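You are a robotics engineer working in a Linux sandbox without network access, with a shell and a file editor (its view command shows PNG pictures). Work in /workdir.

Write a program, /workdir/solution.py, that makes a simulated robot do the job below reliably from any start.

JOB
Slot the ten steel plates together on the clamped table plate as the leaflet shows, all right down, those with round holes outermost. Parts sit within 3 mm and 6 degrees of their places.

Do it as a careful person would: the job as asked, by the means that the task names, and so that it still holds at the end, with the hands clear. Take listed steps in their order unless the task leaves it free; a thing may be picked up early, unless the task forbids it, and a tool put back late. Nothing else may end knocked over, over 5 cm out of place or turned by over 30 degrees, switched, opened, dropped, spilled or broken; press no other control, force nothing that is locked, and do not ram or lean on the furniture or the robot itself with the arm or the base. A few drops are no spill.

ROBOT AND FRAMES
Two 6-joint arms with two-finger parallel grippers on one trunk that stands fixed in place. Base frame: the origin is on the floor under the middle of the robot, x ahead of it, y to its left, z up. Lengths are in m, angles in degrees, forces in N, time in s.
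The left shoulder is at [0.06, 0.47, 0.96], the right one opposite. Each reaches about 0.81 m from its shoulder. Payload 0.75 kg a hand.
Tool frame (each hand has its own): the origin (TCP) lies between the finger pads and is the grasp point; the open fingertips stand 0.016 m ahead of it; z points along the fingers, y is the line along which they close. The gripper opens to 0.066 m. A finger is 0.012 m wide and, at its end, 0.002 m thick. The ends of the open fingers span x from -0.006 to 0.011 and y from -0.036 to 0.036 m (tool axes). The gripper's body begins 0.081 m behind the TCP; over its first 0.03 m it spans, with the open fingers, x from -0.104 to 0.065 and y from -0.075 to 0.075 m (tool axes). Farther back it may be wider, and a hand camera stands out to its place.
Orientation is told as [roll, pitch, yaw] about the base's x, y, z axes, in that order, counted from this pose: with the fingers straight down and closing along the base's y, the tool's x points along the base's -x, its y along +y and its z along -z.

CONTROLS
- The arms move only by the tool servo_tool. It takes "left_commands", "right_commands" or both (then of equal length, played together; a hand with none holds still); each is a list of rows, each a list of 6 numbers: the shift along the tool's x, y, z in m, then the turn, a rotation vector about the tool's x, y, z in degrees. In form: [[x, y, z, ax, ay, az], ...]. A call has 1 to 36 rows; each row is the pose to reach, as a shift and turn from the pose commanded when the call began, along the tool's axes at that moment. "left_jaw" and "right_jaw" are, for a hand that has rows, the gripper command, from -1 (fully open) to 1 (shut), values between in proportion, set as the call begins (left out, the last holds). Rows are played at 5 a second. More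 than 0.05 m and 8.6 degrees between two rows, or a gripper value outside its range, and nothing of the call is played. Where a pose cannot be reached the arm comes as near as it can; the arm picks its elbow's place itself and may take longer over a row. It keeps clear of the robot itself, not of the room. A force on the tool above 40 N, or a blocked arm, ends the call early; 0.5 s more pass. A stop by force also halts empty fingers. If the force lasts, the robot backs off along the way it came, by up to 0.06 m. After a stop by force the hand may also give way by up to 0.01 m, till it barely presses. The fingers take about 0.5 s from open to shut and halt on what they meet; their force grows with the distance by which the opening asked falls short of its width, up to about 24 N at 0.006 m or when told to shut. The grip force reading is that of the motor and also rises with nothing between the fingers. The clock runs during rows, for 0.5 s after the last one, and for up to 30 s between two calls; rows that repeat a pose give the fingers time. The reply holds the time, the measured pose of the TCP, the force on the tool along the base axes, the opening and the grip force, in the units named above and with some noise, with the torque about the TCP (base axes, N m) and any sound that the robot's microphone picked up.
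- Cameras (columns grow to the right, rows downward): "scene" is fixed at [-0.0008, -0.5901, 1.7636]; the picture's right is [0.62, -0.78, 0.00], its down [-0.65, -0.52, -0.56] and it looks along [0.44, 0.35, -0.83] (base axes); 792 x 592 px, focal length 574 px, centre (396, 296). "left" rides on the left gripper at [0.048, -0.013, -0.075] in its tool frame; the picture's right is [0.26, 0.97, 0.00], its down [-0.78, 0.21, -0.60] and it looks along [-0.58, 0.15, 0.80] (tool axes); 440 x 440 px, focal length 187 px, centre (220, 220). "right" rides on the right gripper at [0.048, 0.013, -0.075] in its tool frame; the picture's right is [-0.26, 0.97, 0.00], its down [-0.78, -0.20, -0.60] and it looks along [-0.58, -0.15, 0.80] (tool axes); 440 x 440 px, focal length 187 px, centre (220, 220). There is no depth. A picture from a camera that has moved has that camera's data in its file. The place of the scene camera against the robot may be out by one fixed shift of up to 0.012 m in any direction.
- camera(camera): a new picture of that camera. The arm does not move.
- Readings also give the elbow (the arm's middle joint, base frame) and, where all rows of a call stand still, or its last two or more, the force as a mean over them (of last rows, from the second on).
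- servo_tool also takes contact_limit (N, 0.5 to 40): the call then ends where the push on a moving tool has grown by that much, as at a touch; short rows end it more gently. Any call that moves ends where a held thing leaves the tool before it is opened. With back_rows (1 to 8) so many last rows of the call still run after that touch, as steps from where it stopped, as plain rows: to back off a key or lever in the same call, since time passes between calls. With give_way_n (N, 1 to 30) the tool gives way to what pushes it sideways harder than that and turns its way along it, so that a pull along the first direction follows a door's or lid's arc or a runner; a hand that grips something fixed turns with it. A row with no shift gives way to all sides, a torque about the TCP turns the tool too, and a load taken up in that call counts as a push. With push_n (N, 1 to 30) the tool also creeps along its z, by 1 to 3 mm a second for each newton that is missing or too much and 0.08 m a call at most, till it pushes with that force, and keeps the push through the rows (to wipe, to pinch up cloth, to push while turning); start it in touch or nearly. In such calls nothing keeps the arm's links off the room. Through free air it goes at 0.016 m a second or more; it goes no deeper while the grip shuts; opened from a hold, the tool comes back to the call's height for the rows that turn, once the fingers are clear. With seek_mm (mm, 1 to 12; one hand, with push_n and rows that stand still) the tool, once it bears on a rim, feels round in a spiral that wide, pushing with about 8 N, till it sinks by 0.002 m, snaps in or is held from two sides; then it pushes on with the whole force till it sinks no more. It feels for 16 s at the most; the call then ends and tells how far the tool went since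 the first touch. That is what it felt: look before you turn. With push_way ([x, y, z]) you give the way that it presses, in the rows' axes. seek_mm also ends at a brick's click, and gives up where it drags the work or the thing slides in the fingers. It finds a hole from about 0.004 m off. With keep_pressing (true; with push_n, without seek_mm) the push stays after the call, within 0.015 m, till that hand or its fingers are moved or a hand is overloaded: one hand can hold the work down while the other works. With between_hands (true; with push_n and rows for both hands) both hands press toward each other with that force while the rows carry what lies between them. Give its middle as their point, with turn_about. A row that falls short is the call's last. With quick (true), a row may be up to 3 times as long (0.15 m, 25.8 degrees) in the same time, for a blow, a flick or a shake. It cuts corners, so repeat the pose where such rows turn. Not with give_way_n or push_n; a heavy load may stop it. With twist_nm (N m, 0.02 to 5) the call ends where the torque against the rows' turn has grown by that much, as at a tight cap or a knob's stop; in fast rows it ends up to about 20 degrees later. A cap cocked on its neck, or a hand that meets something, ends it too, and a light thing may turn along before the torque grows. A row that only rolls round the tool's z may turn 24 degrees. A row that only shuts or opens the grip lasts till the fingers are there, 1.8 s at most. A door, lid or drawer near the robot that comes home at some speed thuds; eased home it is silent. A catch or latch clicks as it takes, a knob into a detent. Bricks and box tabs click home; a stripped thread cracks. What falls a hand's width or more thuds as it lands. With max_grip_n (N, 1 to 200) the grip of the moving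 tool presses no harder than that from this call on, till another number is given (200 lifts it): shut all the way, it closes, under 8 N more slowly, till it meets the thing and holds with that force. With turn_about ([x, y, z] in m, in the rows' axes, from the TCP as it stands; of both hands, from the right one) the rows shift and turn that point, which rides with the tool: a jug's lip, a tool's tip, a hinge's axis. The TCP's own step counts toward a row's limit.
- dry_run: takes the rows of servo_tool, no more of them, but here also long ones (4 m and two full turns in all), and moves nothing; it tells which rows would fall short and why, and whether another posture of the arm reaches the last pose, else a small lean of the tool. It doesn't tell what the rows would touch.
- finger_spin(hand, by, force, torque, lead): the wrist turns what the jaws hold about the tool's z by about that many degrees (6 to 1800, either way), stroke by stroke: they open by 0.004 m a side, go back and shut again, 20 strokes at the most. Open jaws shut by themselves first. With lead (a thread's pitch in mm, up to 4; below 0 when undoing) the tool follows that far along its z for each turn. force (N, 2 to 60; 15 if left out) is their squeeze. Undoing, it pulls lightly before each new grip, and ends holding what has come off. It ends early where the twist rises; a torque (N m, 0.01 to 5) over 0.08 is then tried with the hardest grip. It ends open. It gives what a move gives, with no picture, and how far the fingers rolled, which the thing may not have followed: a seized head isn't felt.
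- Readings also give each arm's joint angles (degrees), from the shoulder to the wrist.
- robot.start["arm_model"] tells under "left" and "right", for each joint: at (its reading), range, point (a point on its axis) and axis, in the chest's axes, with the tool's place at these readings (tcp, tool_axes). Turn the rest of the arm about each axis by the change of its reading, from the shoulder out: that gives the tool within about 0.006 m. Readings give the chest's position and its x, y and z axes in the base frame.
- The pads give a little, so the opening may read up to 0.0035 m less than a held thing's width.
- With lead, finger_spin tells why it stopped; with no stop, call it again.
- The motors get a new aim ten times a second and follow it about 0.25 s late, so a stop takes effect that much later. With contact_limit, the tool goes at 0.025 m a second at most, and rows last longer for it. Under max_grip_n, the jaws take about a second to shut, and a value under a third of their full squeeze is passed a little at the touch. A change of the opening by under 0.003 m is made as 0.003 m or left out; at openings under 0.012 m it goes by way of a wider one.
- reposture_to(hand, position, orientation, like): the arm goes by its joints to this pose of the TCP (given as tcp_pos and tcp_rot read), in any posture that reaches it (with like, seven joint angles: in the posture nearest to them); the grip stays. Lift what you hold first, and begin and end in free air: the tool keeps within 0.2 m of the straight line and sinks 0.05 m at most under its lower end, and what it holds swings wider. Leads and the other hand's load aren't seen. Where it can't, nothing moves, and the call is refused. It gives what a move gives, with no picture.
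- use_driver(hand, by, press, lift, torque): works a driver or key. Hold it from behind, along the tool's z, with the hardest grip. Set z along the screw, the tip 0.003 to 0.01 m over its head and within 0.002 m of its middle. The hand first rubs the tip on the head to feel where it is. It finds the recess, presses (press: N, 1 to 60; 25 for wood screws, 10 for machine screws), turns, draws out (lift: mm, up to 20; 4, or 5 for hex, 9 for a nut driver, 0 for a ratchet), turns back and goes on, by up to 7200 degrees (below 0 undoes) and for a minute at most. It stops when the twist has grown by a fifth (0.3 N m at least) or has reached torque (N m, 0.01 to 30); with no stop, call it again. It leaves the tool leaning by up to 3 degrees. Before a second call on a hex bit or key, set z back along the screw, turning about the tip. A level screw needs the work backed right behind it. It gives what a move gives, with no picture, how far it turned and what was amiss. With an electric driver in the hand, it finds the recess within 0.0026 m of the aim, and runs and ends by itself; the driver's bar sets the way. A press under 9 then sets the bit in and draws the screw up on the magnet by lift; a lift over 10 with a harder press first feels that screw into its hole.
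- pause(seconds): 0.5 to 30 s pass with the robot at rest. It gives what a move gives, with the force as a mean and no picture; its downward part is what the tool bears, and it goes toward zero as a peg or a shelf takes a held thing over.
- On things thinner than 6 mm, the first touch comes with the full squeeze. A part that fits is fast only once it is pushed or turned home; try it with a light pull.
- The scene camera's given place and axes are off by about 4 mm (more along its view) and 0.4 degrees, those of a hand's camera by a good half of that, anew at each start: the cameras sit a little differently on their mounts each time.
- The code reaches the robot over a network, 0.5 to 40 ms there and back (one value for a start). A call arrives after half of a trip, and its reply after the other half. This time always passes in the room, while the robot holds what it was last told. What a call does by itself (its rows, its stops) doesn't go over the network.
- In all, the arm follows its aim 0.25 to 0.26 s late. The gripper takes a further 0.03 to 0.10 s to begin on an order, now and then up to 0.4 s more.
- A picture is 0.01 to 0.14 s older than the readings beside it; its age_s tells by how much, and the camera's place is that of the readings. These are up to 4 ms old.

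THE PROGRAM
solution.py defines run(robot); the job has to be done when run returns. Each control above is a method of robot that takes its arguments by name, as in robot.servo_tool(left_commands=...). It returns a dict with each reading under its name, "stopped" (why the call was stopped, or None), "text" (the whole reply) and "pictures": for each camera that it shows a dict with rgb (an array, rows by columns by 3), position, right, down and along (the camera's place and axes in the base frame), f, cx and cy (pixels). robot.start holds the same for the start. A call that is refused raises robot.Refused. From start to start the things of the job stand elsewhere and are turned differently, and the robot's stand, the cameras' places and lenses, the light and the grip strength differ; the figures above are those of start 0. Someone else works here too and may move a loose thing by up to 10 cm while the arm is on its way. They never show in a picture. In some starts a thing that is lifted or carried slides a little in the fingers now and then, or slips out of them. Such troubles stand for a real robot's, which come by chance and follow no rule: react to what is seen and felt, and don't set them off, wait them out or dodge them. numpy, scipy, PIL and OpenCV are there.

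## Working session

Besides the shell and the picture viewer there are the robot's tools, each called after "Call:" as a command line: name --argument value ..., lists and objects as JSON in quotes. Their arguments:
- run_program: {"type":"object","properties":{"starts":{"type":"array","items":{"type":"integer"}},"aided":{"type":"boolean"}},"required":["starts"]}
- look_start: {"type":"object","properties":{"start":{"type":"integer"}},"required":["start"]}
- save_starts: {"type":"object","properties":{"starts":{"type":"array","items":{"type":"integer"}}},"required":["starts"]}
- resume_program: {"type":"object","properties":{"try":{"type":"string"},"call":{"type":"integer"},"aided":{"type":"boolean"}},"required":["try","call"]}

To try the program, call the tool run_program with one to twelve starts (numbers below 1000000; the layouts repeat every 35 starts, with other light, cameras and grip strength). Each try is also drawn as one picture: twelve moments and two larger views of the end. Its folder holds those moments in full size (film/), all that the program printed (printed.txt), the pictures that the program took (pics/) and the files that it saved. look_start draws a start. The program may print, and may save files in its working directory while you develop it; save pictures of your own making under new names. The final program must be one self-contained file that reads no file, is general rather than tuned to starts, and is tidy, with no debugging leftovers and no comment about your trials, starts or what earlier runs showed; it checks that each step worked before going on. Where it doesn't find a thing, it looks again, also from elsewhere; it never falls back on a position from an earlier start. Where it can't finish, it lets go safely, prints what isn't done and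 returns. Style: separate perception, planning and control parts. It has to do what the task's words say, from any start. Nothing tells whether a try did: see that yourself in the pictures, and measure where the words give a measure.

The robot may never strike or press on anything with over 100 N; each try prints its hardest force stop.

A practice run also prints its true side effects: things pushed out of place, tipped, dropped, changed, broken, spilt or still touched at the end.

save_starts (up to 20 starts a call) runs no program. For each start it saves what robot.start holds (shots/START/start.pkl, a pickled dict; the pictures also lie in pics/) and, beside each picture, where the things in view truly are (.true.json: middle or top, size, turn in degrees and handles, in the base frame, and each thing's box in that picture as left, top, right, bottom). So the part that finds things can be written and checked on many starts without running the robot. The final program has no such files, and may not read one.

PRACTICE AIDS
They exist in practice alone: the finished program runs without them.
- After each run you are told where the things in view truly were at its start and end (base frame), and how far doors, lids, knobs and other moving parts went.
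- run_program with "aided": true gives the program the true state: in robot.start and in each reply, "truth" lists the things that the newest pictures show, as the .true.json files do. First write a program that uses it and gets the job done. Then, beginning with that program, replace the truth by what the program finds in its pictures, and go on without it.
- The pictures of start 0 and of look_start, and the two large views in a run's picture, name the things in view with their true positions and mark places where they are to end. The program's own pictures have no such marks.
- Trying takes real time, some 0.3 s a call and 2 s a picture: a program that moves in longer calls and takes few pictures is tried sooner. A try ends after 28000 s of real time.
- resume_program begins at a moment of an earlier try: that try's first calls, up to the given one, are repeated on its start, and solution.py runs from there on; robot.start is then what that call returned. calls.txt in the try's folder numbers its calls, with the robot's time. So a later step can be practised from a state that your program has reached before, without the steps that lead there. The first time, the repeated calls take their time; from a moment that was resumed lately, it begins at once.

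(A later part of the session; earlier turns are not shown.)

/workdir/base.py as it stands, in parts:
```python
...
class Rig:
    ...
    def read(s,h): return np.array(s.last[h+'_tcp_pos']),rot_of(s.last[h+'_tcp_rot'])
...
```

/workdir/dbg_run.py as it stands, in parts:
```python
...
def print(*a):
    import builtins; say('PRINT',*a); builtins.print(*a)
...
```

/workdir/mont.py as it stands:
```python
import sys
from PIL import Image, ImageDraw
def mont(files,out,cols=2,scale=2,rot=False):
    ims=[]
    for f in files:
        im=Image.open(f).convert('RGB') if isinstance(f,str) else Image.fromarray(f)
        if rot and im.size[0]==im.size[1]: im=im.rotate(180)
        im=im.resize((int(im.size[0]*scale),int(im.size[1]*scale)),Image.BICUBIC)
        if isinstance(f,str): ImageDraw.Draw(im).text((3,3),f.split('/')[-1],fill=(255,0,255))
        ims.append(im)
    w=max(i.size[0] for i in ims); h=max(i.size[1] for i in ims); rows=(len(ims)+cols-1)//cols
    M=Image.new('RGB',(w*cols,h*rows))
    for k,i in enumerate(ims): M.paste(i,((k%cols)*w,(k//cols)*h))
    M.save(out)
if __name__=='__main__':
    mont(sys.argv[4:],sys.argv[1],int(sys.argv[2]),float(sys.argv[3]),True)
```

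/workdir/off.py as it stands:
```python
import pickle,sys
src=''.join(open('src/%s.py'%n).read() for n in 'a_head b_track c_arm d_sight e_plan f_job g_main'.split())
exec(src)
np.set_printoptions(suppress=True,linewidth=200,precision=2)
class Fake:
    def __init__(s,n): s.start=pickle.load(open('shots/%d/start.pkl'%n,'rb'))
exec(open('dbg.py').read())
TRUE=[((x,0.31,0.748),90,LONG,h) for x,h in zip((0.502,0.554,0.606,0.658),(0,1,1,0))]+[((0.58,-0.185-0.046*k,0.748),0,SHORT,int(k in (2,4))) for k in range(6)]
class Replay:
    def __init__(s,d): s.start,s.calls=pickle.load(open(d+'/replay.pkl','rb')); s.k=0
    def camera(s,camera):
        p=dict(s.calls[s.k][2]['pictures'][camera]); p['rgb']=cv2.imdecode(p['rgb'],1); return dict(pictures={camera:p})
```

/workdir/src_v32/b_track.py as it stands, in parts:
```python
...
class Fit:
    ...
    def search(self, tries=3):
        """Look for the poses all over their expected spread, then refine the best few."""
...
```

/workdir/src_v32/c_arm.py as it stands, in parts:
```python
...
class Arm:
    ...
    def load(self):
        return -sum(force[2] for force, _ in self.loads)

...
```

```bash
cd /workdir && cat > an24.py <<'EOF'
import glob,re,numpy as np,collections
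n=0
for fn in sorted(glob.glob('runs/02[4-9]_start*/log.txt')+glob.glob('runs/03*_start*/log.txt')):
    L=open(fn).read().split('\n'); kind=None
    for i,l in enumerate(L):
        if l.startswith('=== plate'):
            p=list(map(float,re.search(r'\[(.*?)\]',l)[1].split())); kind='L%.2f'%(round(p[0]/0.05)*0.05) if p[1]>0.2 else 'S'
        if l.startswith('>'): step=l
        m=re.search(r'(GLANCE|plate moved) \[(.*?)\]',l)
        if m and step.split()[1] in('carry','pass_level','set_down'):
            v=np.array(list(map(float,m[2].split()))); n+=1
            if abs(v[2])>2.5 or abs(v[4])>5: print(fn[5:16],kind,step,m[1],v)
print(n)
EOF
python3 an24.py; grep -n "=== plate\|STOPPED\|PRINT" runs/032_start33/log.txt | cut -c1-200 | head; sed -n 30,100p runs/032_start33/log.txt | cut -c1-200
```

```text
024_start10 S > carry c210 plate moved [-0.7  1.9 -3.6 -0.4  0.9  0. ]
024_start13 L0.60 > carry c110 plate moved [ 2.  -0.1 -2.7 -0.3 -2.8 -0. ]
024_start13 S > carry c220 plate moved [ 0.6 -0.3 -3.4  0.1  0.6  0. ]
024_start19 S > carry c223 plate moved [-1.6  2.2 -3.4 -0.   2.6  0.2]
024_start4/ L0.60 > carry c164 plate moved [ 3.9  0.9 -4.3  1.2 -1.1 -0.3]
024_start4/ L0.55 > set_down c356 plate moved [ 3.5  0.3 -5.2 -0.5 -4.7 -0.1]
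024_start4/ L0.55 > set_down c361 plate moved [ 3.7  0.3 -4.9 -0.4 -4.8  0. ]
024_start9/ S > carry c230 plate moved [-0.6  1.7 -2.7 -0.1  0.2  0. ]
025_start18 S > carry c437 plate moved [ 4.5  0.5 -3.8  0.2 -0.3  0.3]
025_start20 S > carry c365 plate moved [-0.7  0.9 -4.5  0.5  2.7  0.5]
025_start20 S > carry c365 plate moved [-0.5  0.9 -4.6  0.5  2.9  0.4]
025_start23 L0.65 > carry c61 plate moved [-0.4 -2.8  3.9 -0.1  0.5 -0. ]
025_start23 L0.65 > set_down c68 plate moved [ 1.7 -0.3 -2.6 -0.2 -3.6  0.1]
025_start23 L0.55 > carry c246 plate moved [ 3.4 -0.4 -3.3 -0.1 -4.3 -0.1]
025_start23 L0.55 > carry c246 plate moved [ 3.5 -0.3 -3.2 -0.  -4.5 -0.1]
025_start23 L0.55 > carry c246 plate moved [ 3.4 -0.4 -3.  -0.  -4.6 -0.2]
025_start4/ S > carry c233 plate moved [-0.1  1.  -3.5  0.   0.3 -0.1]
028_start17 L0.55 > carry c174 GLANCE [-0.7  0.2 -2.9  0.1 -2.7 -0.3]
028_start17 S > carry c227 plate moved [-3.7  0.5 -4.2 -0.1  4.6 -0.1]
028_start17 S > carry c553 plate moved [-3.3 -0.1 -3.  -0.1  2.5 -0.1]
028_start19 S > carry c233 plate moved [ 0.9  2.2 -4.6 -0.   0.   0.2]
028_start19 S > pass_level c391 plate moved [-3.   0.1 -4.8  0.2  4.7  0. ]
028_start20 L0.65 > carry c31 plate moved [ 0.6 -0.6 -3.1 -0.  -1.2  0. ]
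028_start20 S > carry c317 GLANCE [ 0.5 -0.1  2.9  0.2 -1.8 -0.3]
028_start20 S > carry c317 GLANCE [ 0.4 -0.   2.9  0.1 -0.8 -0.2]
028_start20 S > carry c414 GLANCE [ 0.3 -0.   2.9  0.4 -0.6 -0.2]
028_start20 S > carry c414 GLANCE [ 0.3  0.   2.6  0.1 -0.1 -0.2]
028_start20 S > carry c494 plate moved [-3.4  0.2 -4.   0.2  2.9  0.1]
028_start23 S > carry c482 plate moved [-2.4  0.  -2.8  0.  -0.3 -0. ]
028_start25 L0.60 > carry c139 plate moved [ 5.6  0.1 -8.1  0.1 -5.6  0.6]
028_start25 L0.60 > carry c139 plate moved [  9.1  -0.1  -8.   -0.3 -11.9  -0.1]
029_start13 L0.65 > carry c31 plate moved [ 1.7 -0.2 -3.3 -0.3 -2.4 -0.1]
029_start23 L0.65 > carry c43 plate moved [ 1.8 -2.9 -3.4 -0.2 -3.3  0.1]
029_start23 L0.65 > carry c43 plate moved [ 1.5 -2.8 -3.1 -0.2 -3.7  0.1]
029_start23 L0.65 > carry c43 plate moved [ 1.4 -2.9 -3.2 -0.3 -3.6  0. ]
029_start25 S > carry c332 GLANCE [-2.  -0.3 -3.3  0.1  0.7  0.4]
029_start25 S > carry c332 GLANCE [-2.2 -0.3 -3.7  0.2  1.   0.3]
029_start25 S > carry c377 plate moved [-1.9 -0.6 -3.7 -0.2  2.6  0.3]
029_start25 S > carry c377 plate moved [-2.  -0.6 -4.1 -0.2  3.1  0.3]
031_start29 L0.55 > set_down c213 plate moved [ 0.9  0.2 -2.7  0.1 -1.9  0. ]
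031_start30 L0.65 > carry c31 plate moved [ 3.1  0.1 -5.3  0.3 -3.3 -0.2]
031_start30 L0.50 > carry c68 plate moved [ 2.4  0.2 -7.2  0.2 -3.5 -0.1]
031_start32 L0.60 > carry c136 plate moved [ 0.4 -0.6 -3.  -0.4 -0.8  0.2]
031_start32 S > carry c286 plate moved [-0.9  0.3 -3.6  0.2  0.1 -0.1]
031_start32 S > carry c553 plate moved [-0.9  0.  -2.8  0.1  0.1  0. ]
031_start32 S > carry c553 plate moved [-1.  -0.  -3.1  0.1  0.   0. ]
031_start32 S > carry c553 plate moved [-1.1 -0.  -3.1  0.1  0.1  0. ]
031_start34 L0.50 > carry c70 GLANCE [ 0.5 -0.1 -3.6  0.  -3.9 -0.1]
031_start34 L0.50 > carry c70 GLANCE [ 0.8 -0.1 -5.8  0.  -7.5 -0. ]
031_start34 L0.50 > carry c70 plate moved [ 5.5  0.2 -9.3  0.3 -7.3 -0.1]
031_start34 S > carry c345 plate moved [-3.4  0.3 -4.   0.3  4.7  0.1]
031_start41 S > carry c212 plate moved [-1.1 -0.8 -3.4 -0.1  1.8  0. ]
031_start42 L0.65 > carry c27 plate moved [ 1.6 -1.7 -6.5 -0.  -2.9  0.1]
031_start42 L0.65 > carry c27 plate moved [ 1.5 -1.5 -7.3 -0.  -2.9  0. ]
031_start42 L0.65 > carry c27 plate moved [ 1.9 -1.5 -7.6 -0.  -2.6  0. ]
031_start42 L0.60 > carry c101 plate moved [ 4.1  0.  -4.6 -0.3 -5.2  0.1]
031_start42 L0.60 > carry c101 plate moved [ 4.4  0.1 -4.2 -0.2 -5.7  0. ]
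031_start42 L0.60 > carry c101 plate moved [ 4.3  5.9 -4.1  6.4 -5.7  0.3]
031_start42 S > carry c254 plate moved [-1.9  4.  -3.9 -0.2  2.8  0.2]
032_start33 L0.50 > carry c200 plate moved [ 1.8 -0.4 -8.9 -0.3 -3.9 -0. ]
032_start33 S > carry c701 GLANCE [-0.  -0.   2.8  0.2  1.2  0.1]
032_start43 S > carry c344 plate moved [-4.5  0.4 -3.5  0.3  5.   0.3]
032_start46 L0.60 > carry c212 plate moved [ 4.5  6.2 -1.7  6.7 -5.1 -0.2]
032_start46 L0.55 > carry c280 GLANCE [ 1.   0.  -3.3  0.3 -5.6 -0.4]
032_start46 L0.55 > carry c280 plate moved [ 5.2 -0.  -4.4 -0.  -5.9 -0.3]
032_start46 S > carry c322 plate moved [ 0.6 -0.4 -4.6 -0.1  0.3 -0.1]
032_start46 S > carry c363 GLANCE [-0.  -0.1  3.   0.2 -1.8 -0.3]
032_start47 S > carry c233 GLANCE [ 0.3 -0.1  0.4  0.   7.7 -1. ]
032_start47 S > carry c233 GLANCE [ 0.1 -0.  -0.6  0.3  5.9 -0.4]
032_start47 S > carry c233 plate moved [-10.4   2.1  -9.8   0.1  12.7   0.7]
032_start48 S > carry c221 plate moved [ 0.4  0.2 -2.9  0.3  0.3  0.1]
1984
21:=== plate [0.65 0.3  0.74] to [ 0.6  -0.    0.75] call 23
38:   STOPPED call 37 time_s: 152.7
50:PRINT Looking again, since the left arm was stopped: stopped in row 6 (left hand): the held thing left the tool; the commanded pose is now the measured one
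118:=== plate [0.49 0.3  0.74] to [ 0.6  -0.    0.75] call 103
130:   STOPPED call 112 time_s: 754.1
143:PRINT Looking again, since the left arm was stopped: stopped in row 8 (left hand): the held thing left the tool; the commanded pose is now the measured one
175:=== plate [0.62 0.1  0.75] to [ 0.6  -0.    0.75] call 146
230:=== plate [0.5  0.3  0.75] to [ 0.55 -0.    0.75] call 193
275:=== plate [0.6  0.3  0.74] to [ 0.65 -0.    0.75] call 229
356:=== plate [0.55 0.3  0.74] to [ 0.5  -0.    0.75] call 298
> close_on c29
#10 c31 GLANCE [-0.  -1.1  0.1 -0.7  0.  -0. ] sup 0.62
> carry c31
   go l [-1.   1.1 -4.1 -0.1  0.5 -0.2] q [ 2. 66. 31. 34. 83. 87.] F [-5.4, -0.2, -8.1] w 0.0037
#11 c33 GLANCE [ 0.1 -0.  -0.2  0.2 -0.2  0. ] sup 0.58
   go l [-0.5 -0.5 -2.6 -0.1  0.1  0. ] q [ 3. 66. 24. 34. 89. 92.] F [-5.1, 0.4, -8.5] w 0.0037
#12 c35 GLANCE [ 0.1 -0.  -0.1  0.2 -0.1  0.1] sup 0.60
   go l [ 1.4 -2.7  4.5  0.  -0.8  0.1] q [ 18.  66.  23.  32.  81. 105.] F [17.7, -6.0, -6.1] w 0.0037
   STOPPED call 37 time_s: 152.7
left_tcp_pos: [0.6205, 0.0991, 0.8684]
left_tcp_rot: [-8.7, 32.7, 86.2]
left_wrist_force: [3.6, -1.5, 1.6]
left_moment: [0.07, 0.1, -0.04]
left_width: 0.0
left_gripper_force: 25.6
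left_joint angles: [26.0, 65.8, 0.0, 23.1, 27.6, 70.9, 110.3]
left_elbow: [0.3279, 0.3393, 1.029]
right_tcp_pos: [0.4074, -0.2843, 0.9919]
right_tcp_rot: [-4.3, 1.8, 33.6]
right_wrist_force: [1.6, 0.2, 0.6]
PRINT Looking again, since the left arm was stopped: stopped in row 6 (left hand): the held thing left the tool; the commanded pose is now the measured one
> take_stock c37
> let_go c37
> retreat c38
   go l [ 1.9 -0.2 14.2 -0.7 -1.4 -0.3] q [ 26.  58.  31.  27.  67. 109.] F [15.6, -6.4, -1.7] w 0.013
> retreat c41
#13 c45  l surprise [ 1.2 -2.6  2.2 -0.8 -0.9  0.1] sup 0.36 r surprise [ 0.5 -0.6  0.9 -0.1  1.1 -0. ] sup 0.53
   FAULT [ 0.6  -0.    0.75] [  0.    0.    0.  -12.5   0.    0. ]
> find_plates c45
#14 c49  l surprise [-0.5 -1.8  0.7 -0.7  0.4 -0.7] sup 0.33
#15 c51  l surprise [ 0.   0.8 -2.5  0.   0.2  0.3] sup 0.54
#16 c53  l surprise [-0.3  0.5 -0.3 -0.2 -0.3 -0.1] sup 0.46
#17 c56  r surprise [ 0.3  0.2 -1.  -0.   0.1  0.5] sup 0.59
#18 c58  r surprise [ 0.4 -1.2 -1.2  0.  -0.  -0.3] sup 0.62
#19 c60  r surprise [ 0.6  2.1 -0.3  0.1 -0.  -0.1] sup 0.57
#20 c62  r surprise [-0.4  0.  -1.2  0.1 -0.   0. ] sup 0.59
SURVEY False table [-7.4 -5.9 -7.9  0.   0.   0.1]
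    0.27 True  [553.4 310.  748.4] yaw 89.9 holes 0.48 [0.63 0.56 0.54 0.   0.   0.   0.  ]
    0.27 True  [605.7 310.1 748. ] yaw 90.0 holes 0.53 [0.57 0.57 0.58 0.44 0.   0.   0.  ]
    0.27 False  [502.  309.9 747.6] yaw 90.0 holes 0.04 [0.45 0.52 0.38 0.   0.   0.   0.  ]
    0.27 False STRAY [629.2 108.5 759.3] yaw 89.6 holes 0.06 [0.42 0.31 0.56 0.57 0.5  0.   0.  ]
    0.17 True  [ 579.6 -277.2  748.5] yaw 180.0 holes 0.62 [0.   0.   0.   0.57 0.6  0.62 0.63]
    0.17 False  [ 579.6 -184.8  748.5] yaw -180.0 holes 0.14 [0.   0.   0.   0.52 0.59 0.48 0.61]
    0.17 False  [ 579.6 -323.   748.9] yaw -179.9 holes 0.13 [0.   0.   0.   0.43 0.53 0.57 0.46]
    0.17 False  [ 579.7 -231.1  748.2] yaw -0.0 holes 0.07 [0.   0.   0.   0.51 0.68 0.41 0.53]
    0.17 True  [ 579.6 -369.2  749. ] yaw 0.1 holes 0.58 [0.   0.   0.   0.51 0.61 0.66 0.45]
    0.17 False  [ 579.6 -415.2  749.3] yaw -179.9 holes 0.13 [0.   0.   0.   0.4  0.51 0.58 0.41]
#21 c65  l surprise [ 2.8  1.4  4.   0.  -0.5  0.1] sup 0.55
#22 c67  l surprise [-1.5 -1.8 -2.   0.2  0.3  0.3] sup 0.48
#23 c69  l surprise [-0.1 -0.6  0.   0.  -0.3 -0.3] sup 0.55
#24 c72  r surprise [-2.3  1.8 -0.6  0.2  0.5  0.4] sup 0.65
#25 c74  r surprise [ 0.8 -0.4  3.3 -0.  -0.8 -0. ] sup 0.62
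#26 c76  r surprise [-1.3  1.3 -0.8 -0.1  0.  -0. ] sup 0.61
SURVEY False table [-7.4 -5.9 -7.9  0.   0.   0.1]
    0.27 True  [553.4 309.9 747.5] yaw 90.0 holes 0.52 [0.62 0.57 0.56 0.   0.   0.   0.   0.63 0.52 0.57 0.   0.   0.  ]
    0.27 True  [605.6 310.  747.7] yaw 90.0 holes 0.56 [0.56 0.57 0.57 0.47 0.   0.   0.   0.61 0.51 0.55 0.   0.41 0.  ]
    0.27 False  [501.7 309.8 747.5] yaw 90.0 holes 0.04 [0.44 0.51 0.38 0.   0.   0.   0.   0.52 0.51 0.39 0.   0.   0.  ]
    0.27 False STRAY [629.  108.6 759.4] yaw 89.6 holes 0.09 [0.43 0.28 0.56 0.57 0.48 0.   0.   0.42 0.27 0.55 0.   0.39 0.  ]
    0.17 True  [ 579.7 -277.   748.4] yaw -180.0 holes 0.62 [0.   0.   0.   0.58 0.6  0.62 0.63 0.   0.08 0.   0.63 0.53 0.66]
    0.17 True  [ 579.6 -369.   748.8] yaw 0.1 holes 0.59 [0.   0.   0.   0.5  0.6  0.66 0.47 0.   0.05 0.   0.66 0.62 0.49]
    0.17 False  [ 579.7 -231.   748.4] yaw 0.0 holes 0.07 [0.   0.   0.   0.51 0.68 0.43 0.55 0.   0.07 0.   0.57 0.45 0.55]
    0.17 False  [ 579.7 -184.8  748.4] yaw -180.0 holes 0.14 [0.   0.   0.   0.51 0.59 0.48 0.62 0.   0.21 0.   0.59 0.5  0.62]
    0.17 False  [ 579.6 -415.   749. ] yaw -179.9 holes 0.12 [0.   0.   0.   0.39 0.51 0.58 0.38 0.   0.48 0.   0.57 0.6  0.38]
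    0.17 False  [ 579.6 -322.9  748.7] yaw -179.9 holes 0.12 [0.   0.   0.   0.44 0.53 0.56 0.45 0.   0.01 0.   0.72 0.48 0.48]
#27 c79  l surprise [ 0.7 -0.6 -0.6 -0.1  0.1  0.1] sup 0.49
#28 c81  l surprise [ 1.2  1.6 -0.4  0.3 -0.4  0.4] sup 0.55
#29 c83  l surprise [ 0.7  1.5  2.2  0.3 -0.2 -0.3] sup 0.63
#30 c85  l surprise [ 0.3 -0.8  3.2 -0.3  0.1 -0.2] sup 0.61
#31 c88  r surprise [-1.3  0.8  1.2 -0.5  0.4 -0.1] sup 0.57
#32 c90  r surprise [-1.4  3.3  1.1  0.2  0.2  0.1] sup 0.64
#33 c92  r surprise [-1.4  0.8 -2.1  0.4 -0.5 -0.2] sup 0.67
```

```bash
cd /workdir && for d in runs/032_*; do echo $d $(grep "real time" $d/log.txt) $(stat -c %y $d/log.txt | cut -c12-19); done; cat src/b_track.py
```

```text
runs/032_start29 real time 6455 13:28:01
runs/032_start33 real time 6401 13:27:09
runs/032_start43 real time 4008 12:46:57
runs/032_start44 real time 8365 13:59:55
runs/032_start45 real time 3181 12:33:47
runs/032_start46 real time 6408 13:27:18
runs/032_start47 real time 4315 12:52:04
runs/032_start48 real time 3604 12:40:11
runs/032_start49 real time 4886 13:01:35
runs/032_start9 real time 4079 12:48:48

# ======================================================================================
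# Perception: the parts' edges are fitted to the pictures
# ======================================================================================
class Frame:
    """A pose in a parent frame (or the room), with what is known of it before a fit."""

    def __init__(self, local, parent=None, shape=None):
        self.local, self.parent, self.shape = local, parent, shape
        self.expected, self.covariance = local, None

    def expect(self, local, covariance):
        self.local, self.expected, self.covariance = local, local, covariance

    def chain(self):
        return [self] + (self.parent.chain() if self.parent else [])

    @property
    def world(self):
        return self.parent.world @ self.local if self.parent else self.local


def camera_pose(picture):
    axes = np.array([picture['right'], picture['down'], picture['along']]).T
    return pose(picture['position'], Rotation.from_matrix(axes).as_matrix())


class View:
    """A picture, the frame of its camera and the pixels that the robot hides."""
    BINS = 12

    def __init__(self, picture, frame):
        self.frame, self.rgb = frame, np.ascontiguousarray(picture['rgb'])
        self.focal, self.centre = picture['f'], np.array([picture['cx'], picture['cy']]) - 0.5
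        self.size = np.array(self.rgb.shape[1::-1])
        self.image = cv2.GaussianBlur(np.sqrt(self.rgb.astype(np.float32) / 255 + 0.02), (0, 0), 0.7)
        self.slope = [cv2.Sobel(self.image, cv2.CV_32F, 1 - k, k, ksize=3, scale=0.125) for k in (0, 1)]
        strength = np.sqrt((self.slope[0] ** 2 + self.slope[1] ** 2).sum(2))
        self.noise = max(float(np.percentile(strength, 35)), 0.003)
        self.hidden = np.zeros(self.rgb.shape[:2], np.uint8)
        self.maps = {}

    def pixels(self, local):
        return local[..., :2] / np.maximum(local[..., 2:], 1e-3) * self.focal + self.centre

    def project(self, points):
        return self.pixels(apply(inverse(self.frame.world), points))

    def hide(self, corners, margin):
        """Leave out the pixels of a convex solid, given by its corners in the room."""
        near = 0.004
        local = apply(inverse(self.frame.world), corners)
        front, back = local[local[:, 2] > near], local[local[:, 2] <= near]
        if len(front):
            cuts = [a + (b - a) * (a[2] - near) / (a[2] - b[2]) for a in front for b in back]
            hull = cv2.convexHull(np.round(self.pixels(np.array(list(front) + cuts))).astype(np.int32))
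            cv2.fillConvexPoly(self.hidden, hull, 1)
            cv2.polylines(self.hidden, [hull], True, 1, 2 * margin + 1)

    def clear(self, pixels):
        inside = ((pixels > 3) & (pixels < self.size - 4)).all(-1)
        cells = np.clip(np.round(pixels).astype(int), 0, self.size - 1)
        return inside & (self.hidden[cells[..., 1], cells[..., 0]] == 0)

    @staticmethod
    def sample(image, pixels):
        flat = pixels.reshape(len(pixels), -1, 2).astype(np.float32)
        values = cv2.remap(image, flat[..., 0], flat[..., 1], cv2.INTER_LINEAR, borderMode=cv2.BORDER_REPLICATE)
        return values.reshape(pixels.shape[:-1] + image.shape[2:])

    def saturate(self, strength):
        return strength ** 2 / (strength ** 2 + (3 * self.noise) ** 2)

    def edge_maps(self, blur):
        """For each direction, how much an edge across it stands out near each pixel."""
        if not self.maps:
            maps = []
            for angle in np.arange(self.BINS) * np.pi / self.BINS:
                c, s = np.float32(np.cos(angle)), np.float32(np.sin(angle))
                across = np.linalg.norm(self.slope[0] * c + self.slope[1] * s, axis=2)
                along = np.linalg.norm(self.slope[1] * c - self.slope[0] * s, axis=2)
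                maps.append(self.saturate(np.maximum(across - 1.5 * along, 0)) * (self.hidden == 0))
            self.maps[0] = maps
        if blur not in self.maps:
            grow = np.ones((2 * (blur // 2) + 1,) * 2, np.uint8)
            grown = [cv2.dilate(cv2.GaussianBlur(m, (0, 0), 0.8), grow) for m in self.maps[0]]
            maps = np.array([cv2.GaussianBlur(m, (0, 0), 0.5 * blur) - 0.7 * cv2.GaussianBlur(m, (0, 0), 3 + 2 * blur)
                             for m in grown])
            maps[:, [0, -1]] = maps[:, :, [0, -1]] = 0
            self.maps[blur] = maps
        return self.maps[blur]

    def find_edges(self, pixels, normals, reach):
        """Distance along each normal to the likeliest edge within reach, and its weight."""
        steps = np.arange(-reach - 1, reach + 1.01, 0.5)
        tangents = normals[:, ::-1] * (-1, 1)
        spots = (pixels[:, None, None] + normals[:, None, None] * steps[:, None, None]
                 + tangents[:, None, None] * np.array([-1.2, 0, 1.2])[:, None])
        gx, gy = (self.sample(g, spots).mean(2) for g in self.slope)
        nx, ny = normals[:, 0, None, None], normals[:, 1, None, None]
        across, along = np.linalg.norm(gx * nx + gy * ny, axis=2), np.linalg.norm(gy * nx - gx * ny, axis=2)
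        before, middle, after = across[:, :-2], across[:, 1:-1], across[:, 2:]
        strength = np.maximum(middle - along[:, 1:-1], 0) * ((middle > before) & (middle >= after))
        best = np.argmax(np.sqrt(strength) * np.exp(-(steps[1:-1] / reach) ** 2), axis=1)
        before, middle, after, strength = (a[np.arange(len(best)), best] for a in (before, middle, after, strength))
        peak = np.clip(0.25 * (after - before) / np.maximum(2 * middle - before - after, 1e-9), -0.25, 0.25)
        return steps[1:-1][best] + peak, self.saturate(strength)


class Outline:
    """Samples on those edges of a part that a view should show. Edges that fall on one line count once."""

    def __init__(self, view, part, solids, spacing=2.5):
        self.view, self.part = view, part
        shape, place, eye = part.shape, part.world, view.frame.world[:3, 3]
        rays = apply(inverse(place), eye) - shape.points
        keep = np.flatnonzero(np.maximum((rays * shape.normals).sum(1), (rays * shape.walls).sum(1)) > 0)
        points = apply(place, shape.points[keep])
        ahead = apply(inverse(view.frame.world), points)[:, 2] > 0.02
        keep = keep[ahead & view.clear(view.project(points))]
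        ends = [view.project(apply(place, shape.points[keep] + k * shape.tangents[keep] * shape.lengths[keep, None]))
                for k in (0, 1)]
        run = np.cumsum(np.linalg.norm(ends[1] - ends[0], axis=1)) // spacing
        keep = keep[np.diff(run, prepend=0) > 0]
        for solid in solids:
            back = inverse(solid.world)
            keep = keep[~solid.shape.hides(apply(back, eye), apply(back @ place, shape.points[keep]))]
        pixels = view.project(apply(place, shape.points[keep]))
        crowd = cKDTree(pixels).query_ball_point(pixels, spacing / 2, return_length=True)
        keep = keep[np.diff(np.cumsum(1 / crowd) // 1, prepend=0) > 0]
        self.index, self.points, self.tangents = keep, shape.points[keep], shape.tangents[keep]

    def __len__(self):
        return len(self.index)

    def drawn(self):
        """The samples in camera axes, their pixels and the edge normals there."""
        place = inverse(self.view.frame.world) @ self.part.world
        local = apply(place, self.points)
        pixels = self.view.pixels(local)
        run = self.view.pixels(local + self.tangents @ place[:3, :3].T * 1e-4) - pixels
        return local, pixels, run[:, ::-1] * (-1, 1) / np.maximum(np.linalg.norm(run, axis=1, keepdims=True), 1e-12)

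    def motion(self, free):
        """How the samples' pixels move with a change of each free frame: samples x 2 x (6 per frame)."""
        local = self.drawn()[0]
        camera = self.view.frame.world
        lens = np.zeros((len(self), 2, 3))
        lens[:, 0, 0] = lens[:, 1, 1] = 1
        lens[:, :, 2] = -local[:, :2] / local[:, 2:]
        lens *= (self.view.focal / local[:, 2])[:, None, None]
        blocks = []
        for frame in free:
            sign = (frame in self.part.chain()) - (frame in self.view.frame.chain())
            relative = inverse(frame.world) @ camera
            by_shift = sign * lens @ relative[:3, :3].T
            blocks += [by_shift, np.cross(apply(relative, local)[:, None], by_shift)]
        return np.concatenate(blocks, axis=2)

    def support(self):
        """For each sample, how well the picture shows an edge right there (0 to 1)."""
        if not len(self):
            return np.zeros(0)
        _, pixels, normals = self.drawn()
        distance, weight = self.view.find_edges(pixels, normals, 1.5)
        return weight * np.exp(-(distance / 0.9) ** 2)


class Fit:
    """Moves the free frames until the parts' edges lie on the edges in the views."""
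    PIXEL_ERROR = 1.5

    def __init__(self, views, parts, free, solids):
        self.views, self.parts, self.free, self.solids = views, parts, free, solids
        self.covariance = None

    def outlines(self, spacing=2.5):
        found = [Outline(view, part, self.solids, spacing) for view in self.views for part in self.parts]
        return [outline for outline in found if len(outline)]

    def state(self):
        return [frame.local for frame in self.free]

    def restore(self, state):
        for frame, local in zip(self.free, state):
            frame.local = local

    def move(self, step):
        for frame, d in zip(self.free, step.reshape(-1, 6)):
            frame.local = frame.local @ change(d)

    def prior(self):
        """The free frames' offsets from what was expected, and the weight of that expectation."""
        weight = np.zeros((6 * len(self.free),) * 2)
        for k, frame in enumerate(self.free):
            weight[6 * k:6 * k + 6, 6 * k:6 * k + 6] = np.linalg.inv(frame.covariance)
        return np.concatenate([difference(frame.expected, frame.local) for frame in self.free]), weight

    def refine(self, reaches=(4, 3, 2, 2, 1.5, 1.5)):
        outlines = []
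        for count, reach in enumerate(reaches):
            if count % 3 == 0:
                outlines = self.outlines()
            offset, prior = self.prior()
            rows, distances, weights = [np.zeros((0, len(offset)))], [[]], [[]]
            for outline in outlines:
                _, pixels, normals = outline.drawn()
                distance, weight = outline.view.find_edges(pixels, normals, reach)
                rows.append(np.einsum('ni,nij->nj', normals, outline.motion(self.free)))
                distances.append(distance)
                weights.append(weight / self.PIXEL_ERROR ** 2)
            rows, distances, weights = np.vstack(rows), np.concatenate(distances), np.concatenate(weights)
            step = np.zeros(len(offset))
            for _ in range(4):
                robust = weights / (1 + ((distances - rows @ step) / (0.45 * reach)) ** 2) ** 2
                normal = rows.T @ (rows * robust[:, None]) + prior
                step = np.linalg.solve(normal, rows.T @ (robust * distances) - prior @ offset)
            self.move(step)
            self.covariance = np.linalg.inv(normal)

    def score(self, sizes):
        """How well the views show the parts; no view counts for more than the given number of samples."""
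        offset, prior = self.prior()
        outlines = self.outlines()
        seen = [np.concatenate([[]] + [o.support() - 0.25 for o in outlines if o.view is view]) for view in self.views]
        shown = sum(s.sum() * min(size / max(len(s), 1), 1) for s, size in zip(seen, sizes))
        return shown - 1.5 * offset @ prior @ offset

    def search(self, tries=3):
        """Look for the poses all over their expected spread, then refine the best few."""
        start, rng = self.state(), np.random.default_rng(0)
        outlines = self.outlines()
        sizes = [sum(len(o) for o in outlines if o.view is view) + 20 for view in self.views]
        outlines = self.outlines(6.0)
        candidates = [np.zeros(6 * len(self.free))]
        if outlines:
            candidates += self.coarse_steps(outlines, rng, tries)
        results = []
        for step in candidates:
            self.restore(start)
            self.move(step)
            self.refine((3, 2, 2, 1.5))
            results.append((self.score(sizes), len(results), self.state()))
        self.restore(max(results)[2])
        self.refine((2, 1.5, 1.5))

    def coarse_steps(self, outlines, rng, count):
        offset, prior = self.prior()
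        root = np.linalg.cholesky(np.linalg.inv(prior))
        drawn = []
        for outline in outlines:
            _, pixels, normals = outline.drawn()
            bins = np.round(np.arctan2(normals[:, 1], normals[:, 0]) * View.BINS / np.pi).astype(int) % View.BINS
            drawn.append((outline.view, pixels.astype(np.float32), bins, outline.motion(self.free)))
        moves = np.vstack([motion.reshape(-1, len(offset)) for *_, motion in drawn])
        seen = moves.T @ moves * 2 / len(moves)

        def scores(steps, blur):
            total = -0.25 * np.einsum('ki,ij,kj->k', steps + offset, prior, steps + offset)
            for view, pixels, bins, motion in drawn:
                moved = (steps @ motion.reshape(-1, len(offset)).T).astype(np.float32).reshape(len(steps), -1, 2)
                cells = np.clip(moved + pixels + 0.5, 0, view.size - 1).astype(np.int32)
                total += view.edge_maps(blur)[bins, cells[..., 1], cells[..., 0]].sum(1)
            return total

        def distinct(steps, values, apart, limit):
            steps, chosen = steps[np.argsort(-values)], []
            while len(steps) and len(chosen) < limit:
                chosen.append(steps[0])
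                gaps = steps - steps[0]
                steps = steps[np.einsum('ki,ij,kj->k', gaps, seen, gaps) > apart ** 2]
            return np.array(chosen)

        steps = rng.standard_normal((2500, len(offset))) @ root.T * 1.2 - offset
        for blur, keep in ((8, 60), (6, 50), (4, 40), (4, 30), (2, 20), (2, 12)):
            best = distinct(steps, scores(steps, blur), 0.5 * blur, keep)
            scatter = np.linalg.cholesky(np.linalg.inv(prior + seen * 6 / blur ** 2))
            steps = np.repeat(best, 900 // keep, axis=0)
            steps = np.vstack([best, steps + rng.standard_normal(steps.shape) @ scatter.T * 0.8])
        return list(distinct(steps, scores(steps, 2), 2.0, count))
```

```bash
cd /workdir && ls runs/032_start44/pics | head -8; ls runs/032_start44/pics | wc -l; ls runs/032_start44/film | head -30; python3 -c "
import json,glob
f=sorted(glob.glob('shots/3/pics/*true.json'))[0]; print(json.dumps(json.load(open(f)))[:900])"; df -h /workdir | tail -1; du -sh runs
```

```text
000_left.json
000_left.png
000_right.json
000_right.png
000_scene.json
000_scene.png
004_scene.json
004_scene.png
450
00_0s.png
01_42s.png
02_161s.png
03_233s.png
04_332s.png
05_568s.png
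06_879s.png
07_1457s.png
08_1734s.png
09_2040s.png
10_2545s.png
11_2875s.png
{"time_s": 0.0, "things": [{"name": "long holed plate", "centre": [0.606, 0.31, 0.77], "size": [0.27, 0.004, 0.056], "yaw": -90.0, "tilt": 0, "foot_top_z": [0.742, 0.798]}, {"name": "long plain rib", "centre": [0.502, 0.31, 0.77], "size": [0.27, 0.004, 0.056], "yaw": -90.0, "tilt": 0, "foot_top_z": [0.742, 0.798], "box": [0, 157, 42, 170]}, {"name": "long plain rib", "centre": [0.658, 0.31, 0.77], "size": [0.27, 0.004, 0.056], "yaw": -90.0, "tilt": 0, "foot_top_z": [0.742, 0.798], "box": [0, 233, 64, 250]}, {"name": "long holed plate", "centre": [0.554, 0.31, 0.77], "size": [0.27, 0.004, 0.056], "yaw": -90.0, "tilt": 0, "foot_top_z": [0.742, 0.798]}, {"name": "short holed plate", "centre": [0.58, -0.277, 0.773], "size": [0.17, 0.004, 0.05], "yaw": 0.0, "tilt": 0, "foot_top_z": [0.748, 0.798]}, {"name": "short plain rib", "centre": [0.58, -0.185, 0.773], "size": [0.17, 0.004, 0.05], "yaw"
/dev/vda        252G  9.5G   72G  12% /
7.8G	runs
```

```bash
cd /workdir && python3 mont.py v/a.png 4 0.5 runs/032_start44/f03[6-9]_left.jpg runs/032_start49/f04[6-9]_left.jpg
```

```text
(no output)
```

View /workdir/v/a.png

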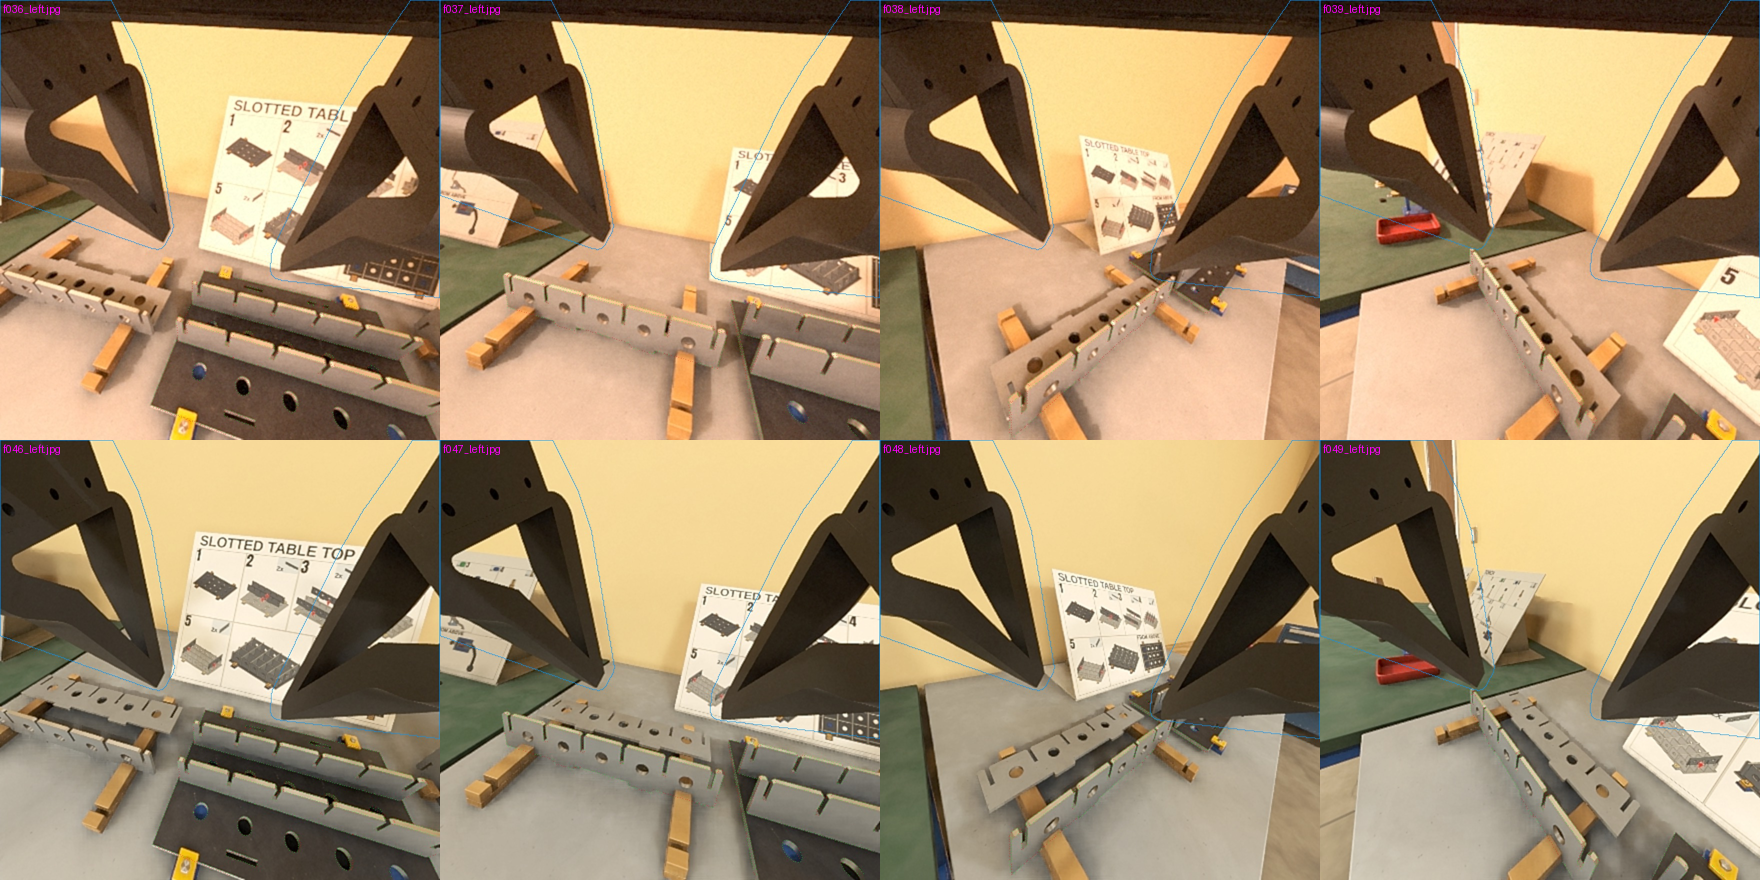

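```bash
cd /workdir && grep -h "STRAY" runs/03*/log.txt | cut -c1-220 | head -40; grep -n "find_plates\|SURVEY" runs/032_start44/log.txt runs/032_start49/log.txt | cut -c1-80; sed -n 345,360p runs/032_start44/log.txt | cut -c1-200
```

```text
    0.27 False STRAY [657.1 313.2 754.7] yaw 90.4 holes 0.05 [0.36 0.33 0.42 0.44 0.35 0.   0.   0.  ]
    0.27 False STRAY [656.7 312.9 755. ] yaw 90.3 holes 0.04 [0.36 0.34 0.41 0.45 0.26 0.   0.   0.   0.39 0.47 0.47 0.   0.26 0.  ]
    0.27 False STRAY [656.7 312.9 755.2] yaw 90.3 holes 0.04 [0.37 0.34 0.41 0.45 0.25 0.   0.   0.   0.4  0.47 0.47 0.   0.28 0.   0.34 0.37 0.47 0.43 0.   0.   0.   0.  ]
    0.27 False STRAY [651.4 311.  760.7] yaw 90.6 holes 0.05 [0.41 0.41 0.48 0.45 0.25 0.   0.   0.  ]
    0.27 False STRAY [651.4 311.  760.9] yaw 90.5 holes 0.05 [0.41 0.4  0.47 0.46 0.17 0.   0.   0.   0.46 0.5  0.47 0.   0.3  0.  ]
    0.27 False STRAY [651.7 311.  760.7] yaw 90.5 holes 0.05 [0.4  0.41 0.48 0.45 0.26 0.   0.   0.   0.46 0.51 0.47 0.   0.27 0.   0.33 0.36 0.5  0.47 0.   0.   0.   0.  ]
    0.27 False STRAY [647.3 315.9 760. ] yaw 89.8 holes 0.05 [0.48 0.38 0.46 0.47 0.49 0.   0.   0.  ]
    0.27 False STRAY [647.3 315.8 760.1] yaw 89.8 holes 0.06 [0.47 0.38 0.45 0.47 0.49 0.   0.   0.   0.46 0.56 0.48 0.   0.14 0.  ]
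    0.27 False STRAY [647.3 315.7 760.1] yaw 89.8 holes 0.06 [0.48 0.39 0.45 0.47 0.53 0.   0.   0.   0.46 0.56 0.47 0.   0.16 0.   0.28 0.32 0.53 0.5  0.   0.   0.   0.  ]
    0.27 True STRAY [604.5 311.7 755.5] yaw 90.6 holes 0.62 [0.63 0.55 0.66 0.63 0.08 0.   0.   0.  ]
    0.27 True STRAY [604.4 312.1 755.2] yaw 90.7 holes 0.64 [0.64 0.54 0.66 0.63 0.09 0.   0.   0.   0.66 0.62 0.63 0.   0.29 0.  ]
    0.27 True STRAY [604.5 311.9 755.1] yaw 90.6 holes 0.64 [0.65 0.55 0.66 0.63 0.11 0.   0.   0.   0.67 0.61 0.63 0.   0.29 0.   0.45 0.52 0.67 0.67 0.   0.   0.   0.  ]
    0.27 False STRAY [ 720.3 -118.1  744.6] yaw 84.3 holes 0.18 [0.19 0.15 0.   0.34 0.39 0.22 0.38 0.   0.15 0.   0.33 0.2  0.37]
    0.27 False STRAY [629.2 108.5 759.3] yaw 89.6 holes 0.06 [0.42 0.31 0.56 0.57 0.5  0.   0.  ]
    0.27 False STRAY [629.  108.6 759.4] yaw 89.6 holes 0.09 [0.43 0.28 0.56 0.57 0.48 0.   0.   0.42 0.27 0.55 0.   0.39 0.  ]
    0.27 False STRAY [629.  108.6 759.4] yaw 89.7 holes 0.10 [0.43 0.3  0.56 0.57 0.48 0.   0.   0.43 0.26 0.57 0.   0.39 0.   0.38 0.04 0.39 0.5  0.53 0.   0.   0.38]
    0.27 False STRAY [ 720.4 -100.7  752.2] yaw 86.2 holes 0.14 [0.27 0.3  0.09 0.   0.31 0.39 0.23 0.41]
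    0.27 False STRAY [ 718.5 -100.   754.1] yaw 86.5 holes 0.16 [0.27 0.27 0.1  0.   0.28 0.4  0.25 0.44 0.   0.1  0.   0.33 0.13 0.38]
    0.27 False STRAY [ 718.1 -100.1  754.4] yaw 86.6 holes 0.16 [0.28 0.27 0.11 0.   0.28 0.37 0.23 0.44 0.   0.11 0.   0.34 0.16 0.39 0.08 0.   0.   0.16 0.27 0.28 0.22 0.28]
    0.27 False STRAY [718.9 -99.8 753.7] yaw 86.3 holes 0.16 [0.3  0.05 0.14 0.   0.29 0.31 0.21 0.41]
    0.27 False STRAY [717.7 -99.9 754.4] yaw 86.7 holes 0.18 [0.33 0.07 0.13 0.   0.29 0.28 0.21 0.43 0.   0.1  0.33 0.18 0.38]
    0.27 False STRAY [ 717.6 -100.1  754.5] yaw 86.8 holes 0.16 [0.31 0.06 0.12 0.   0.29 0.28 0.21 0.42 0.   0.1  0.35 0.17 0.38 0.06 0.   0.16 0.27 0.25 0.24 0.28]
    0.17 False STRAY [ 615.4 -431.8  744.4] yaw -179.2 holes 0.09 [0.   0.   0.   0.   0.31 0.33 0.21]
    0.17 False STRAY [ 597.4 -460.8  745.9] yaw 1.4 holes 0.08 [0.   0.   0.   0.   0.09 0.57 0.14 0.   0.14 0.   0.18 0.46 0.16]
    0.27 False STRAY [ 587.  -472.2  739.4] yaw 179.4 holes 0.13 [0.   0.   0.   0.   0.24 0.53 0.31]
runs/032_start44/log.txt:1:> find_plates c5
runs/032_start44/log.txt:10:SURVEY True table [ -5.5 -12.3  -6.1   0.    0.    0
runs/032_start44/log.txt:156:> find_plates c123
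runs/032_start44/log.txt:165:SURVEY False table [ -5.5 -12.3  -6.1   0.    0.   
runs/032_start44/log.txt:182:SURVEY False table [ -5.5 -12.3  -6.1   0.    0.   
runs/032_start44/log.txt:203:SURVEY False table [ -5.5 -12.3  -6.1   0.    0.   
runs/032_start44/log.txt:331:> find_plates c283
runs/032_start44/log.txt:340:SURVEY False table [ -5.5 -12.3  -6.1   0.    0.   
runs/032_start44/log.txt:354:SURVEY False table [ -5.5 -12.3  -6.1   0.    0.   
runs/032_start44/log.txt:370:SURVEY False table [ -5.5 -12.3  -6.1   0.    0.   
runs/032_start44/log.txt:391:> find_plates c347
runs/032_start44/log.txt:400:SURVEY False table [ -5.5 -12.3  -6.1   0.    0.   
runs/032_start44/log.txt:416:SURVEY False table [ -5.5 -12.3  -6.1   0.    0.   
runs/032_start44/log.txt:433:SURVEY False table [ -5.5 -12.3  -6.1   0.    0.   
runs/032_start44/log.txt:454:> find_plates c411
runs/032_start44/log.txt:463:SURVEY False table [ -5.5 -12.3  -6.1   0.    0.   
runs/032_start44/log.txt:476:SURVEY False table [ -5.5 -12.3  -6.1   0.    0.   
runs/032_start44/log.txt:491:SURVEY False table [ -5.5 -12.3  -6.1   0.    0.   
runs/032_start44/log.txt:503:> find_plates c471
runs/032_start44/log.txt:512:SURVEY False table [ -5.5 -12.3  -6.1   0.    0.   
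runs/032_start44/log.txt:528:SURVEY False table [ -5.5 -12.3  -6.1   0.    0.   
runs/032_start44/log.txt:545:SURVEY False table [ -5.5 -12.3  -6.1   0.    0.   
runs/032_start49/log.txt:1:> find_plates c5
runs/032_start49/log.txt:10:SURVEY True table [-1.7 -0.5 -5.8  0.   0.   0.3]
runs/032_start49/log.txt:149:> find_plates c118
runs/032_start49/log.txt:158:SURVEY True table [-1.7 -0.5 -5.8  0.   0.   0.3]
runs/032_start49/log.txt:204:> find_plates c163
runs/032_start49/log.txt:212:SURVEY False table [-1.7 -0.5 -5.8  0.   0.   0.3]
runs/032_start49/log.txt:227:SURVEY False table [-1.7 -0.5 -5.8  0.   0.   0.3]
runs/032_start49/log.txt:243:SURVEY False table [-1.7 -0.5 -5.8  0.   0.   0.3]
runs/032_start49/log.txt:334:> find_plates c287
runs/032_start49/log.txt:343:SURVEY False table [-1.7 -0.5 -5.8  0.   0.   0.3]
runs/032_start49/log.txt:360:SURVEY False table [-1.7 -0.5 -5.8  0.   0.   0.3]
runs/032_start49/log.txt:375:SURVEY False table [-1.7 -0.5 -5.8  0.   0.   0.3]
    0.17 False  [ 579.5 -231.6  748. ] yaw -0.2 holes 0.11 [0.   0.   0.   0.   0.47 0.59 0.41 0.51]
    0.17 True  [ 578.9 -369.   749.7] yaw 179.7 holes 0.48 [0.   0.   0.   0.   0.47 0.56 0.63 0.48]
    0.17 False  [ 578.9 -415.   750.2] yaw 179.6 holes 0.18 [0.   0.   0.   0.   0.37 0.48 0.61 0.43]
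#91 c305  l surprise [-1.3  0.2  0.   0.  -0.   0. ] sup 0.60
#92 c307  l surprise [-0.1  0.1 -0.2 -0.   0.1 -0. ] sup 0.34
#93 c309 DROPPED VIEW 
#94 c312  r surprise [ 0.1  0.4  0.4 -0.1 -0.   0.1] sup 0.61
#95 c314  r surprise [ 0.5  0.1  1.1 -0.1  0.1  0. ] sup 0.52
#96 c316  r surprise [0.2 0.  0.2 0.  0.1 0. ] sup 0.56
SURVEY False table [ -5.5 -12.3  -6.1   0.    0.    0.4]
    0.27 False  [ 718.3 -100.3  753.3] yaw 86.7 holes 0.17 [0.29 0.09 0.13 0.   0.28 0.27 0.18 0.44 0.   0.14 0.35 0.16 0.42]
    0.17 True  [ 579.2 -277.1  748.7] yaw -0.1 holes 0.52 [0.   0.   0.   0.   0.51 0.61 0.59 0.56 0.   0.03 0.61 0.45 0.58]
    0.17 True  [ 578.8 -368.8  749.5] yaw 179.8 holes 0.51 [0.   0.   0.   0.   0.5  0.55 0.62 0.48 0.   0.03 0.63 0.61 0.48]
    0.17 False  [ 578.8 -414.8  749.9] yaw 179.7 holes 0.13 [0.   0.   0.   0.   0.38 0.5  0.61 0.42 0.   0.57 0.57 0.54 0.45]
    0.17 False  [ 578.9 -322.9  749.3] yaw 179.8 holes 0.12 [0.   0.   0.   0.   0.43 0.49 0.51 0.48 0.   0.12 0.72 0.44 0.5 ]
    0.17 False  [ 579.4 -231.3  748.4] yaw -0.1 holes 0.09 [0.   0.   0.   0.   0.47 0.59 0.42 0.51 0.   0.09 0.55 0.39 0.51]
```

```bash
cd /workdir && head -40 t17.py; echo ....; head -30 t18.py; echo ....; head -30 t19.py
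```

```text
import sys,pickle,cv2,os,runpy,numpy as np
src=open('/workdir/t15.py').read().replace("runpy.run_path('/workdir/solution.py')['run'](R())","")
exec(src)
G={'__name__':'x'}; exec(open('/workdir/solution.py').read(),G)
_c=G['choose_lean']
def choose(arm,place,offset,leans):
    if abs(offset)>0.04:
        for lean in np.sign(offset)*np.array([42,37,32,26,22,18,14]):
            grip=G['grip_pose'](offset,lean)
            tools=[G['in_reach'](arm,G['shift'](z=h)@place,grip)@grip for h in (0,0.09)]
            print(lean,[np.degrees(arm.kinematics.posture(arm.reading_for(t))).round(0) for t in tools],[arm.at_ease(t) for t in tools])
        print(np.degrees(arm.kinematics.limits).T); os._exit(0)
    return _c(arm,place,offset,leans)
G['choose_lean']=choose
G['run'](R())
....
import pickle,cv2,numpy as np
ims=[]
for d in ('026','027'):
    o=pickle.load(open('runs/%s_start17/out.pkl'%d,'rb'))
    ims.append(o[1]['pictures']['right']['rgb'][::-1,::-1])
st,calls=pickle.load(open('runs/025_start17/replay.pkl','rb'))
k=max(i for i in range(478) if calls[i][0]=='camera')
ims.insert(0,cv2.imdecode(calls[k][2]['pictures']['right']['rgb'],1)[::-1,::-1])
cv2.imwrite('v/a.png',cv2.resize(np.hstack(ims),None,fx=1.3,fy=1.3)[...,::-1])
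....
import pickle,glob,sys,numpy as np
exec(open('off.py').read())
a=Arm(Fake(0),'left'); table=pose((0.58,0.005,0.754))
for seat,_,_ in seats_in_order(table)[:4]:
  way=way_to(a,seat)
  for off in (0.02,0.105):
    for tilt in (14,19,23,0):
        lean=way*32; tool=perched(seat,tilt,0.001,-0.004)@grip_pose(way*off,lean)
        if not a.reaches(tool,STRETCHED): continue
        q=a.kinematics.posture(tool)
        class A(Arm): angles=q
        a.__class__=A
        tip=fork_tip(seat,way*off,lean,0.002,0.015); T=fork_pose(a,tip,lean,np.eye(4))
        q2,miss=a.kinematics.solve(T,q,[1,2]); L=inverse(seat)@T
        print('seat %.3f off %.3f tilt %d'%(seat[0,3],off,tilt),np.degrees(q).round(0),'dq',np.degrees(q2-q).round(1),'miss %.4f'%miss,'lean %.1f tilt %.1f'%(np.arcsin(abs(L[0,2]))/DEG,np.arcsin(abs(L[2,1]))/DEG),'tip',(1000*(apply(inverse(tip)@T,(0,0,0.016)))).round(1))
```

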